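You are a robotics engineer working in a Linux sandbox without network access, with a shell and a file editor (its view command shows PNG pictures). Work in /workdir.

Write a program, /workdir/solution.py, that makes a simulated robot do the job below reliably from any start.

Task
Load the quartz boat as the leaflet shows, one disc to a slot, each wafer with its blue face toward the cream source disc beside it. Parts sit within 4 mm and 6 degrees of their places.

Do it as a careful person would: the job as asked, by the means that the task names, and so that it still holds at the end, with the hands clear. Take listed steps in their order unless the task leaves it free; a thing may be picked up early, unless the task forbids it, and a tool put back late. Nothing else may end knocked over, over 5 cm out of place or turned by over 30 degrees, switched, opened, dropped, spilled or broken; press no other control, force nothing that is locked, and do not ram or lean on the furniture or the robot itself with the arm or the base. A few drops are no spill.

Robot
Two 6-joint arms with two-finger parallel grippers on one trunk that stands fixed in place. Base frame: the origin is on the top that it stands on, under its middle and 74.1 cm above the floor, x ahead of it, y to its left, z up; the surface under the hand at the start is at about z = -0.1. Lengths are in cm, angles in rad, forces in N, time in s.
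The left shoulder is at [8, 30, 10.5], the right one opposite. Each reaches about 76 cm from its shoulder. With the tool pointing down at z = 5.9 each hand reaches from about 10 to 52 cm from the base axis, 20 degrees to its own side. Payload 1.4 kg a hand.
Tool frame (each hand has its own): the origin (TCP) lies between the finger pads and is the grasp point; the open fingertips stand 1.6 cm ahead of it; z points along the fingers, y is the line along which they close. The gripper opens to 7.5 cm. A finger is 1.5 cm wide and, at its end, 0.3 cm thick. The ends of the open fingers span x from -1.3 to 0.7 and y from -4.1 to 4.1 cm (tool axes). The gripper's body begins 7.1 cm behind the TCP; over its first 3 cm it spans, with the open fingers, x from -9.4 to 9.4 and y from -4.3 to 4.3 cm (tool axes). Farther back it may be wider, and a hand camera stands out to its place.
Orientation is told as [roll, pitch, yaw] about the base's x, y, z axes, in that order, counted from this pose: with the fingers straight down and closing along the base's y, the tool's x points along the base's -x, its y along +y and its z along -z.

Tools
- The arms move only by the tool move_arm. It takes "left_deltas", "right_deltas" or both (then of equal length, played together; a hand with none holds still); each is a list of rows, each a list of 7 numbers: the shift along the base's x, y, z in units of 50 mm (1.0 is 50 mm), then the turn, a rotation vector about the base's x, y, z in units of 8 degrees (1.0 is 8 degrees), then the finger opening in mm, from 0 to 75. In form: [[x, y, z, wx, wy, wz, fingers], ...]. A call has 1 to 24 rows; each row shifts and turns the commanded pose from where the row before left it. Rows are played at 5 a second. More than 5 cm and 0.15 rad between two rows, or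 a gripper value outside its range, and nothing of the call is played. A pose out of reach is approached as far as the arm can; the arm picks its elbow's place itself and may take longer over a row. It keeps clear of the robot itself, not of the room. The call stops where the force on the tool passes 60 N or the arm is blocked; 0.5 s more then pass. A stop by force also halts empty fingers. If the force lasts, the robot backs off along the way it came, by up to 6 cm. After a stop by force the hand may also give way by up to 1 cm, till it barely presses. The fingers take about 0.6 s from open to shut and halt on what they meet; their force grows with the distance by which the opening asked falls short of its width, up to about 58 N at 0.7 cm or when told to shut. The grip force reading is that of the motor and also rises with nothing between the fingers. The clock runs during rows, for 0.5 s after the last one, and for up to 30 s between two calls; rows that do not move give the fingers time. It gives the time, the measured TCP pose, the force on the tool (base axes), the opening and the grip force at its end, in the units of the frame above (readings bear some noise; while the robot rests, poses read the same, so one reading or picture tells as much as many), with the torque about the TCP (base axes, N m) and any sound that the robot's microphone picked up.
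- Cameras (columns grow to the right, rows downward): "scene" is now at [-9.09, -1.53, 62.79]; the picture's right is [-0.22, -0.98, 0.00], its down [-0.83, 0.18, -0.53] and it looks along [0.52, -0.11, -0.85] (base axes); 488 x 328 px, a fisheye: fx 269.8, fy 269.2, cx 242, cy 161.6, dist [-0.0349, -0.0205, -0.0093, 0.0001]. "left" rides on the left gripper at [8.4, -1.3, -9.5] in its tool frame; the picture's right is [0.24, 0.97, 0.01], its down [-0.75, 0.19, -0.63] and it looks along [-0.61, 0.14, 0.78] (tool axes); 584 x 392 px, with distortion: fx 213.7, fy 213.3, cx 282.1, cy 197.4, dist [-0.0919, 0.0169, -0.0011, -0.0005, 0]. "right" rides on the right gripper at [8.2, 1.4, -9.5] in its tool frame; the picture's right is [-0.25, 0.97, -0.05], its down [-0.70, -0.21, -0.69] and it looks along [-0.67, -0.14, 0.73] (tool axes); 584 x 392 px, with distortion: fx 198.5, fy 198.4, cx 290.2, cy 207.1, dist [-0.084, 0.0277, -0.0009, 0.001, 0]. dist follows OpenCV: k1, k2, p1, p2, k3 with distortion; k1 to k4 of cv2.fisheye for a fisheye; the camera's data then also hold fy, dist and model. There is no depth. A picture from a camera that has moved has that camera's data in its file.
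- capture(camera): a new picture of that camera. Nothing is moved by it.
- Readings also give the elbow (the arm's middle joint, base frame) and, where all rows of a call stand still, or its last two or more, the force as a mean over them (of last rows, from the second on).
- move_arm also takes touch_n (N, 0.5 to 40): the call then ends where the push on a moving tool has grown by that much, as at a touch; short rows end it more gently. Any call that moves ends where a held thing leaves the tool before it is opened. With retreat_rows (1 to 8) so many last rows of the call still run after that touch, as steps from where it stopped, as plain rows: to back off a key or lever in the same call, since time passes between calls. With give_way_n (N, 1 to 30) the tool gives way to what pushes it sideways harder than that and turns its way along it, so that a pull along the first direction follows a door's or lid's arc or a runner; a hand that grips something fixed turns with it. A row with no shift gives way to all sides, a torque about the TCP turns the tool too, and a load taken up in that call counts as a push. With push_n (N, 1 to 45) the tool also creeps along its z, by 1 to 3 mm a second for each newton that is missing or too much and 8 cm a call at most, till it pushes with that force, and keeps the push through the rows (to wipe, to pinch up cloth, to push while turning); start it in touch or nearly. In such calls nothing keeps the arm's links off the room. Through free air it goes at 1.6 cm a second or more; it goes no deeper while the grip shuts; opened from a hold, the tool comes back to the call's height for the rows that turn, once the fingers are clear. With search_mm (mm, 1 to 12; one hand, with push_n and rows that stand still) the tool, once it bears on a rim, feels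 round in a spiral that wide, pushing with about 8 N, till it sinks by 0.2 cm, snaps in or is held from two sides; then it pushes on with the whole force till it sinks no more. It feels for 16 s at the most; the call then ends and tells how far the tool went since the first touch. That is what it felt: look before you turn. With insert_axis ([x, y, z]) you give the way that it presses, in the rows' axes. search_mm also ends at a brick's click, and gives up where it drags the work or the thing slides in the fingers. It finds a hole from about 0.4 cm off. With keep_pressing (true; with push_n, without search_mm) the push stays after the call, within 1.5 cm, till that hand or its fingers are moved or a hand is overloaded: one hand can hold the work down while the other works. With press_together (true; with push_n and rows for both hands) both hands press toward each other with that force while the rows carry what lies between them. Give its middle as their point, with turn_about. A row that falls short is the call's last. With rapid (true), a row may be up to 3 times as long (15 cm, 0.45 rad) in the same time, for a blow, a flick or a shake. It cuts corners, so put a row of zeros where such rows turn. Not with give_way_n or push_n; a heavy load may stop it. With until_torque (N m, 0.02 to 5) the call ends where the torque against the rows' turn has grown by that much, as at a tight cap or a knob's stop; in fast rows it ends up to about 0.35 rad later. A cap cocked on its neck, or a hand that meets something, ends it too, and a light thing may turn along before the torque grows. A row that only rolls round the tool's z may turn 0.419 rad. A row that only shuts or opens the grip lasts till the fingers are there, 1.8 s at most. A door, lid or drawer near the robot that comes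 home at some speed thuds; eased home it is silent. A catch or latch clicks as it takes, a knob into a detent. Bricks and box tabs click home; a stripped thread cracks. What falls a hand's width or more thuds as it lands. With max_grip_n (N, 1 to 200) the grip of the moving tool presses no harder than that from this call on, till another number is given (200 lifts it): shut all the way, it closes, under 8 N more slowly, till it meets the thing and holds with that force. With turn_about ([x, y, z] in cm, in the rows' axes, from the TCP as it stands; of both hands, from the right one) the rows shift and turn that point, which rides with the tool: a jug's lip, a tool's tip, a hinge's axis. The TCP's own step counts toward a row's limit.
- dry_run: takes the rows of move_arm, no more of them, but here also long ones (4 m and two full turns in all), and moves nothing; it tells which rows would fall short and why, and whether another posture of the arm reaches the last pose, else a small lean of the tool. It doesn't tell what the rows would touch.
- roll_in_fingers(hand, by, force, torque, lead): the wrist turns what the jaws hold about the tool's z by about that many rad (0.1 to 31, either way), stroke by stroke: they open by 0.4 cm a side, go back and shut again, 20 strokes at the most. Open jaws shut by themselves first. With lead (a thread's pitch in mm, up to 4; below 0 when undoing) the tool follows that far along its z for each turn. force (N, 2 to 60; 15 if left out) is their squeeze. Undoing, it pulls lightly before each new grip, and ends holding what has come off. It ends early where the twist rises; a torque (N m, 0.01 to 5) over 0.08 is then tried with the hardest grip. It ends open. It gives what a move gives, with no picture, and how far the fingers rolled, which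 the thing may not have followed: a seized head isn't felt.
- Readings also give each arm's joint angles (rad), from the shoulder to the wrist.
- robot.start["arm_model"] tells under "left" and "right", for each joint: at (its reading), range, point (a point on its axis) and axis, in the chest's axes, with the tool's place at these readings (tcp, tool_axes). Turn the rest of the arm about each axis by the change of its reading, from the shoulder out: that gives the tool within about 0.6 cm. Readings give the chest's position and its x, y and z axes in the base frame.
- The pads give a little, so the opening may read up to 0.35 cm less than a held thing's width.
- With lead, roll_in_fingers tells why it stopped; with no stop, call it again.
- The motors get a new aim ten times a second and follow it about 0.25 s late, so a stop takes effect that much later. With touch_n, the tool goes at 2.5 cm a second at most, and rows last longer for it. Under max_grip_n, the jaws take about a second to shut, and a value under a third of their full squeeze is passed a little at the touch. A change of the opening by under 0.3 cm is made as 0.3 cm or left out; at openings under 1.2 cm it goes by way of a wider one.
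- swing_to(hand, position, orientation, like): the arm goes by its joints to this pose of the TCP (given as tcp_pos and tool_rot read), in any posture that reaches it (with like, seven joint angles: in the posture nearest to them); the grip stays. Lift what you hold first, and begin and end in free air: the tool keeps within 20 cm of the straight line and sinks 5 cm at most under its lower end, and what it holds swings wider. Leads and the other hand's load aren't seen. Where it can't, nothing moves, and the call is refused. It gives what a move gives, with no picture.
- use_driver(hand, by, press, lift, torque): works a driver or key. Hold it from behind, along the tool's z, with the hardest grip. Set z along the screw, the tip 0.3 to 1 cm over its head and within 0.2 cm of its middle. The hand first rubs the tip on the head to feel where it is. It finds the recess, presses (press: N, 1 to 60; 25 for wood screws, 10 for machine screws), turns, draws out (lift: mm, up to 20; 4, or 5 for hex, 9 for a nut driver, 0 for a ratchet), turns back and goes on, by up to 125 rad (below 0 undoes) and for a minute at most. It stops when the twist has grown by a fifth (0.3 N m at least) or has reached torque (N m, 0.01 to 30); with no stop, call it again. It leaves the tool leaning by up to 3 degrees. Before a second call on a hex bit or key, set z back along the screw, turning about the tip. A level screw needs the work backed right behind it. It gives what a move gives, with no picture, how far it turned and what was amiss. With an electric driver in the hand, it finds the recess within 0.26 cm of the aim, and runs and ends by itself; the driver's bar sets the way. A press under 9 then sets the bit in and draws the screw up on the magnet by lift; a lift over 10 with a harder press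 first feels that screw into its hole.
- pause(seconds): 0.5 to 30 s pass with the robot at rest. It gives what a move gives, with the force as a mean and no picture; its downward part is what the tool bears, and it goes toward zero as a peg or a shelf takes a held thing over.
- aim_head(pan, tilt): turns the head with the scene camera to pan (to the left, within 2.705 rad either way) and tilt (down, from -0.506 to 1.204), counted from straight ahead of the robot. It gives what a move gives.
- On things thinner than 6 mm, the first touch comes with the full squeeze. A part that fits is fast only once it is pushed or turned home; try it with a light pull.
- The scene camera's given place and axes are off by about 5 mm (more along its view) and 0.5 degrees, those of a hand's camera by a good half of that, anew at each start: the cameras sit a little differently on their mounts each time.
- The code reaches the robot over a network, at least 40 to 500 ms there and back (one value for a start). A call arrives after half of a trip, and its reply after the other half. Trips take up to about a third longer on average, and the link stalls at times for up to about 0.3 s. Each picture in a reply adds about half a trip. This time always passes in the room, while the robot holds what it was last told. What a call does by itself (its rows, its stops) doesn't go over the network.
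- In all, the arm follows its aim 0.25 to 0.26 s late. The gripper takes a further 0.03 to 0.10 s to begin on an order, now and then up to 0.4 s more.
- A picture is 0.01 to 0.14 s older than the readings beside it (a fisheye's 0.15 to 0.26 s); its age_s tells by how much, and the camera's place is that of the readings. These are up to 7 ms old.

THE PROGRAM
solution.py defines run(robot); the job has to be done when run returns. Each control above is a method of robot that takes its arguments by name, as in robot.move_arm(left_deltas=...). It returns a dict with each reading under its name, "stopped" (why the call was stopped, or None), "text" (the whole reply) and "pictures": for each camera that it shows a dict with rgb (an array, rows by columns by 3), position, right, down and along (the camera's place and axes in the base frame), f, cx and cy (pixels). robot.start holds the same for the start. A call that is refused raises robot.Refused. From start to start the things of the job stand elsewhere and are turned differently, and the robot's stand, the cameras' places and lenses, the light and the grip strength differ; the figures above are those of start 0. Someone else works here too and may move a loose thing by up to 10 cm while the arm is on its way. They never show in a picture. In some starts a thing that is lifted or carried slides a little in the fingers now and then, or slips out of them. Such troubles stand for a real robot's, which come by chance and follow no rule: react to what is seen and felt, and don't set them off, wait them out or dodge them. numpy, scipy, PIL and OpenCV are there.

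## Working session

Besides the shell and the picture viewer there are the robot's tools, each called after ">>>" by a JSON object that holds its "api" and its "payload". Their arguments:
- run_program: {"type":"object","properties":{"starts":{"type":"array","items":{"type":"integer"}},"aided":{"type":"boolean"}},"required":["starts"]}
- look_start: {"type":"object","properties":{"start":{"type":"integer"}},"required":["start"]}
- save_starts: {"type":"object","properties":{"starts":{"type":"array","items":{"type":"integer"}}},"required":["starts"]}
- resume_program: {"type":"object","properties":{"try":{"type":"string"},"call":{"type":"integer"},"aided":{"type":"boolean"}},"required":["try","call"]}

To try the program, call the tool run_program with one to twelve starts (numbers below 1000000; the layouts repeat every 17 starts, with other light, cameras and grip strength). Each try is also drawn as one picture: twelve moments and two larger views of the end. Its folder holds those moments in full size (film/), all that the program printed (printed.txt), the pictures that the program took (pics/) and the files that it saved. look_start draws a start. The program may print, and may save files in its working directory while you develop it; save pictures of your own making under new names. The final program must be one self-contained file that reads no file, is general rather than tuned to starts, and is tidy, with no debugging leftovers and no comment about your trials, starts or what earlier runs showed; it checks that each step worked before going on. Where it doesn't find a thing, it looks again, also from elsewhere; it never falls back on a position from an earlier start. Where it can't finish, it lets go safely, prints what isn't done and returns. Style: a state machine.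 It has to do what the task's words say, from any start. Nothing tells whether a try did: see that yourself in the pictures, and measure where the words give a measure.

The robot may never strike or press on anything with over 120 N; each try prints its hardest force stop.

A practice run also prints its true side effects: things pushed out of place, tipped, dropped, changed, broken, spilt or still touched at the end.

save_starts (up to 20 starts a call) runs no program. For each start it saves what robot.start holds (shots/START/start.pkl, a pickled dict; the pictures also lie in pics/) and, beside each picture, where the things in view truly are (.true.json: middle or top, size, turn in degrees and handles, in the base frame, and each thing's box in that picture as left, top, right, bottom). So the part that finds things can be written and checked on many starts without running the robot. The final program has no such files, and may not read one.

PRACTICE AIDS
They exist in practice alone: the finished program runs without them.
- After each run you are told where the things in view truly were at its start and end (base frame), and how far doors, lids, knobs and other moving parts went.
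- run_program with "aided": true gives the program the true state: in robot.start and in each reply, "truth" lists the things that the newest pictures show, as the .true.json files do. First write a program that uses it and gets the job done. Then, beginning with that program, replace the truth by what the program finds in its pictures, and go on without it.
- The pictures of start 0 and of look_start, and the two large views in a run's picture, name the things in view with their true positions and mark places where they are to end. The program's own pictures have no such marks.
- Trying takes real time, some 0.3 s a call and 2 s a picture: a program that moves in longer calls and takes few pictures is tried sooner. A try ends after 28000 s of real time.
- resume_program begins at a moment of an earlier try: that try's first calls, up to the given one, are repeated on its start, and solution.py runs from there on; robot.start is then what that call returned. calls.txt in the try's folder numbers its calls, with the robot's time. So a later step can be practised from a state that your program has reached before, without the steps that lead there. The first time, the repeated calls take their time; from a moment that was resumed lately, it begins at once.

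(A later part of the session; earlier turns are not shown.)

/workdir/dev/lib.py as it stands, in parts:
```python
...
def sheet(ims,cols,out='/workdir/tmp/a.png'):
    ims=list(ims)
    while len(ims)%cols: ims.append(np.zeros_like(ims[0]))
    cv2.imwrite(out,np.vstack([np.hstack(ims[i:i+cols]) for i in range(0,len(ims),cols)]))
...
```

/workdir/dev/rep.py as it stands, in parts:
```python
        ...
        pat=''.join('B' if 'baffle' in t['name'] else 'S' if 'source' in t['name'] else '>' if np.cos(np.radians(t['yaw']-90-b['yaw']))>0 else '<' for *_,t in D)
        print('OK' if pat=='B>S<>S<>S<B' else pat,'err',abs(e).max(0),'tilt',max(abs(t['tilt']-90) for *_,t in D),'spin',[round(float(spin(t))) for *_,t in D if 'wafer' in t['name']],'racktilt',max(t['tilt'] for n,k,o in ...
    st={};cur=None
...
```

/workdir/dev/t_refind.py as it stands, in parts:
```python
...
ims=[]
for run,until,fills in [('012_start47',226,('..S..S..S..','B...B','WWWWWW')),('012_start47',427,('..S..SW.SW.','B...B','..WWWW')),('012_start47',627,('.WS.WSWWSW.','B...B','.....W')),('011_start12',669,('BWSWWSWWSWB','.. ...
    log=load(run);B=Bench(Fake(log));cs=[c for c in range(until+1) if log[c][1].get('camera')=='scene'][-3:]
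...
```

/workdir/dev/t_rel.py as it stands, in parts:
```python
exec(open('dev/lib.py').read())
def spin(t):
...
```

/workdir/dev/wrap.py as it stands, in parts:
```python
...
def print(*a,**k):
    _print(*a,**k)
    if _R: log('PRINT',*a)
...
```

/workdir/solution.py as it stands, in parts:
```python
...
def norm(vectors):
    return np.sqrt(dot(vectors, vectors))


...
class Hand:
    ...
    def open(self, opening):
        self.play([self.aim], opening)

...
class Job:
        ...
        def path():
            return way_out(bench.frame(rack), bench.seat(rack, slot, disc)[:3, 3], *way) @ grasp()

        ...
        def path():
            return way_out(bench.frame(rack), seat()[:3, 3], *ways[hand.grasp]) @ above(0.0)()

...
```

```bash
cd /workdir && export OMP_NUM_THREADS=1 OPENBLAS_NUM_THREADS=1 && rm -f tmp/a.png && cat > tmp/ends.txt <<'E'
1709 33.7 -6.5 6.4 -9 32.7 -12.5 6.3 171 33.0 -10.5 6.4 -9 31.8 -18.6 6.3 171 30.9 -24.6 6.3 171 31.2 -22.6 6.4 171 31.5 -20.6 6.3 -9 32.4 -14.5 6.3 -9 32.1 -16.5 6.4 171 33.4 -8.4 6.3 -9 30.6 -26.6 6.4 171
1710 35.7 9.1 6.5 177 36.4 17.3 6.4 175 36.1 13.2 6.5 175 37.4 27.7 6.4 -5 37.0 23.5 6.4 175 36.7 19.4 6.5 175 36.8 21.5 6.4 -5 36.3 15.3 6.4 -5 37.2 25.6 6.5 160 35.9 11.1 6.4 175 37.6 29.8 6.5 177
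1711 33.5 6.5 6.4 5 34.7 -8.4 6.2 5 33.8 2.2 6.3 5 33.6 4.4 6.2 5 34.2 -2.0 6.2 5 34.9 -10.5 6.4 5 34.0 0.0 6.2 -175 35.1 -12.7 6.2 -175 34.4 -4.1 6.4 5 34.6 -6.3 6.2 -175 35.3 -14.8 6.3 5
1712 28.6 0.4 6.8 -166 28.6 2.4 6.7 -178 28.3 11.1 6.8 2 28.2 15.2 6.7 -178 28.3 8.9 6.7 -178 28.5 4.6 6.8 2 28.2 13.1 6.7 2 28.0 19.6 6.7 2 28.1 17.4 6.8 2 28.4 6.7 6.7 2 27.9 21.7 6.8 2
1713 31.7 2.0 6.6 168 27.0 -15.9 6.5 165 27.5 -13.9 6.6 171 29.6 -6.0 6.5 -15 28.5 -10.0 6.5 165 30.6 -2.0 6.6 165 31.2 0.0 6.5 -15 30.1 -4.0 6.5 165 29.1 -8.0 6.6 164 28.0 -12.0 6.5 -15 26.5 -17.9 6.6 -15
1714 29.3 -2.7 6.5 4 29.9 -11.3 6.4 4 30.5 -20.0 6.6 4 30.7 -22.3 6.4 -176 30.4 -17.9 6.4 4 29.6 -7.0 6.5 4 29.4 -4.8 6.4 4 29.7 -9.2 6.4 -176 30.1 -13.5 6.5 4 30.2 -15.7 6.4 -176 30.8 -24.5 6.6 4
1715 34.7 -18.4 6.8 7 33.9 -12.1 6.7 7 34.1 -14.2 6.8 7 33.2 -5.6 6.7 7 34.4 -16.3 6.7 -173 32.6 -1.4 6.8 7 32.9 -3.5 6.7 -173 32.4 0.8 6.7 7 33.4 -7.8 6.8 7 33.6 -9.9 6.7 -173 32.1 2.9 6.8 7
1716 36.8 -0.9 5.9 -3 36.3 -9.3 5.8 -3 35.8 -17.7 6.0 -3 35.9 -15.6 5.8 -3 35.7 -19.8 5.8 177 36.5 -5.1 5.9 -3 36.1 -13.5 5.8 177 36.7 -3.1 5.8 -4 36.2 -11.4 5.9 -3 36.4 -7.2 5.8 177 35.6 -21.8 5.9 -3
3400 34.4 4.5 6.7 11 37.2 -9.8 6.6 11 35.2 0.4 6.7 11 36.0 -3.7 6.6 11 34.8 2.5 6.6 11 37.6 -11.9 6.7 -169 35.6 -1.7 6.6 -169 38.0 -14.0 6.6 -169 36.4 -5.8 6.7 -169 36.8 -7.8 6.6 -169 38.4 -16.0 6.7 -164
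51001 39.1 -29.1 6.0 -150 29.4 -12.4 5.9 30 36.9 -25.3 6.0 -150 32.6 -17.9 5.9 30 35.8 -23.5 5.9 30 33.7 -19.8 6.0 -150 38.0 -27.2 5.9 -150 34.7 -21.6 5.9 -150 30.4 -14.2 6.0 -150 31.5 -16.1 5.9 -150 28.3 -10.5 6.0 -150
8502 32.1 -0.7 6.6 160 37.2 18.4 6.5 -15 35.0 10.0 6.6 -15 32.7 1.5 6.5 165 34.4 7.8 6.5 165 36.7 16.4 6.7 -15 33.8 5.7 6.5 -15 35.5 12.1 6.5 -15 33.3 3.6 6.6 -15 36.1 14.2 6.5 165 37.8 20.5 6.6 -15
170003 33.1 10.6 6.2 12 31.5 18.8 6.0 -169 31.1 20.8 6.2 11 30.2 24.9 6.0 -168 30.7 22.9 6.0 12 32.3 14.6 6.2 11 29.4 29.0 6.0 11 31.9 16.7 6.0 12 29.8 27.0 6.2 11 32.7 12.6 6.0 -168 29.0 31.0 6.2 11
6804 37.2 12.7 6.5 -2 37.1 10.6 6.3 -2 36.8 2.1 6.4 -2 36.9 4.3 6.3 -2 36.7 -2.1 6.3 -2 37.1 8.5 6.5 -2 36.6 -6.3 6.3 178 36.8 0.0 6.3 178 36.6 -4.2 6.4 -2 37.0 6.3 6.3 178 36.5 -8.4 6.5 -2
85005 36.9 7.8 5.8 -2 36.0 -10.8 5.7 178 36.7 3.6 5.8 -3 36.5 -0.4 5.7 -3 36.3 -4.6 5.7 178 36.4 -2.6 5.8 -3 36.6 1.6 5.7 177 36.8 5.7 5.7 -3 36.1 -8.7 5.8 -3 36.2 -6.7 5.7 -2 35.9 -12.8 5.8 -3
11906 33.5 8.3 6.0 174 33.3 6.3 5.9 -5 32.6 -2.1 6.0 -5 32.8 0.0 5.9 -5 32.3 -6.3 5.9 -5 33.1 4.2 6.0 -5 32.9 2.0 5.9 175 31.9 -10.6 5.9 175 32.1 -8.5 6.0 -5 32.4 -4.3 5.9 175 31.7 -12.7 6.0 -5
340007 32.5 18.0 6.7 -173 32.2 20.1 6.5 -172 31.9 22.1 6.7 -173 30.6 32.3 6.5 -173 31.4 26.2 6.5 -173 31.2 28.3 6.7 -173 30.1 36.4 6.5 7 30.9 30.3 6.5 7 30.4 34.4 6.7 -173 31.7 24.2 6.5 7 29.9 38.4 6.7 -173
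15308 39.6 -17.5 6.0 6 37.7 1.7 5.8 6 38.5 -6.8 6.0 6 38.3 -4.8 5.8 6 38.7 -9.0 5.8 -174 39.2 -13.2 6.0 6 38.1 -2.6 5.8 -174 39.4 -15.3 5.8 -174 37.9 -0.5 6.0 6 39.0 -11.1 5.8 6 37.5 3.8 6.0 6
E
python - <<'E'
exec(open('dev/lib.py').read())
K='BWSWWSWWSWB'
for l in open('tmp/ends.txt'):
    w=l.split();A=np.array(w[1:],float).reshape(11,4);o=A[:,1].argsort();A=A[o]
    pat=''.join(K[i] if K[i]!='W' else '>' if np.cos(np.radians(a[3]))<0 else '<' for i,a in zip(o,A))
    X=np.c_[np.ones(11),np.arange(11)];c=np.linalg.lstsq(X,A[:,:2],rcond=None)[0]
    e=np.c_[A[:,:2]-X@c,A[:,2]-np.mean([a[2] for i,a in zip(o,A) if K[i]!='W'])]
    print(w[0],pat,pat=='B>S<>S<>S<B',f'pitch {norm(c[1]):.2f} worst {10*norm(e).max():.1f} mm')
ims=[]
for d in sorted(glob.glob('runs/022_*')):
    f=sorted(glob.glob(d+'/pics/*t.png'),key=lambda f:int(os.path.basename(f).split('_')[0]))[-2]
    im=cv2.resize(cv2.imread(f),(584,392));cv2.putText(im,d[14:],(4,20),0,.7,(0,0,255),2);ims.append(im)
sheet(ims,3)
E
for d in runs/021_* runs/022_*; do cmp solution.py $d/solution.py; done; echo compared; grep -n -i -E "open\(|pickle|truth|imwrite|imread|trial|debug|todo|start [0-9]" solution.py; grep -n "^import\|^from" solution.py; wc -l solution.py
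```

```text
1709 B>S<>S<>S<B True pitch 2.04 worst 1.3 mm
1710 B>S<>S<>S<B True pitch 2.08 worst 1.2 mm
1711 B>S<>S<>S<B True pitch 2.14 worst 1.9 mm
1712 B>S<>S<>S<B True pitch 2.14 worst 1.4 mm
1713 B>S<>S<>S<B True pitch 2.06 worst 1.2 mm
1714 B>S<>S<>S<B True pitch 2.19 worst 1.5 mm
1715 B>S<>S<>S<B True pitch 2.15 worst 1.2 mm
1716 B>S<>S<>S<B True pitch 2.10 worst 1.4 mm
3400 B>S<>S<>S<B True pitch 2.09 worst 1.2 mm
51001 B>S<>S<>S<B True pitch 2.15 worst 1.2 mm
8502 B>S<>S<>S<B True pitch 2.20 worst 1.3 mm
170003 B>S<>S<>S<B True pitch 2.09 worst 2.1 mm
6804 B>S<>S<>S<B True pitch 2.11 worst 1.7 mm
85005 B>S<>S<>S<B True pitch 2.06 worst 1.3 mm
11906 B>S<>S<>S<B True pitch 2.11 worst 1.3 mm
340007 B>S<>S<>S<B True pitch 2.06 worst 2.1 mm
15308 B>S<>S<>S<B True pitch 2.14 worst 2.2 mm
compared
826:    def open(self, opening):
837:        self.open(opening)
8:import copy
9:import enum
10:import itertools
11:from dataclasses import dataclass
13:import cv2
14:import numpy as np
15:from scipy.optimize import linear_sum_assignment
16:from scipy.spatial.transform import Rotation
1709 solution.py
```

View /workdir/tmp/a.png

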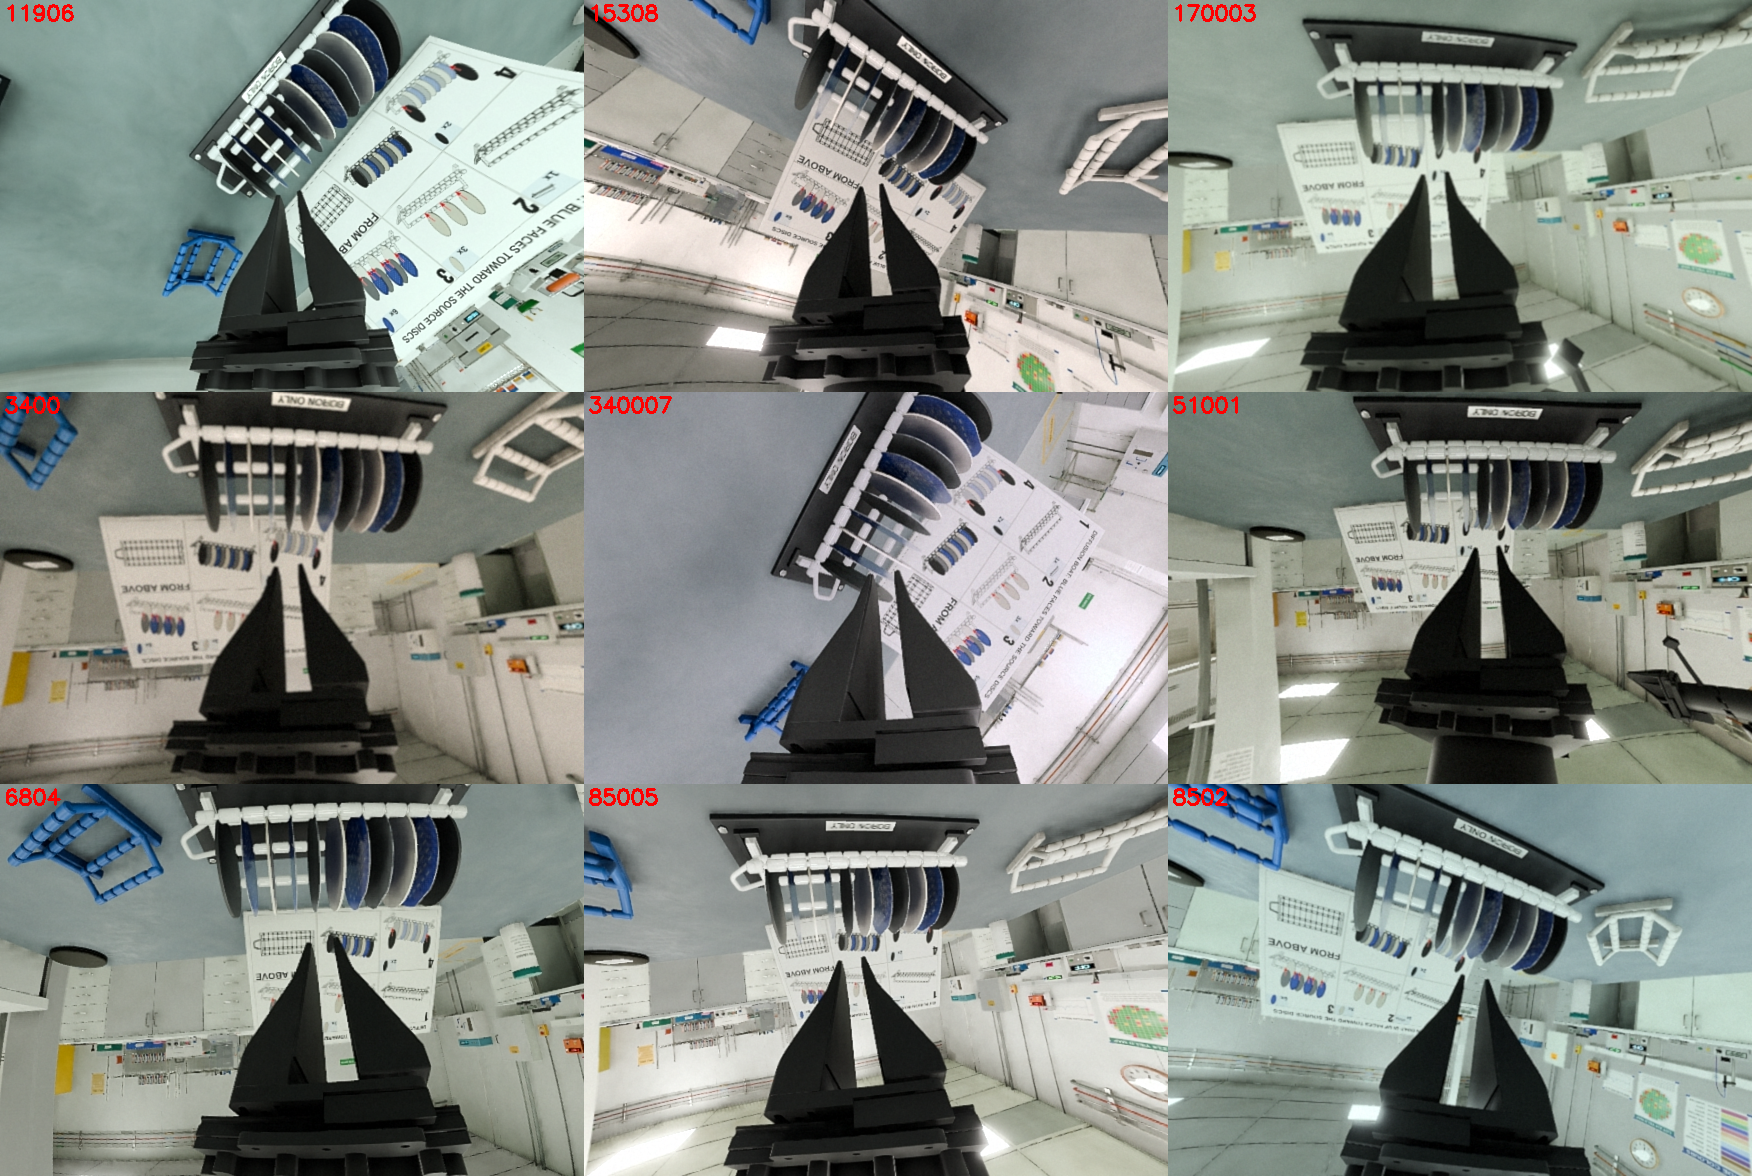

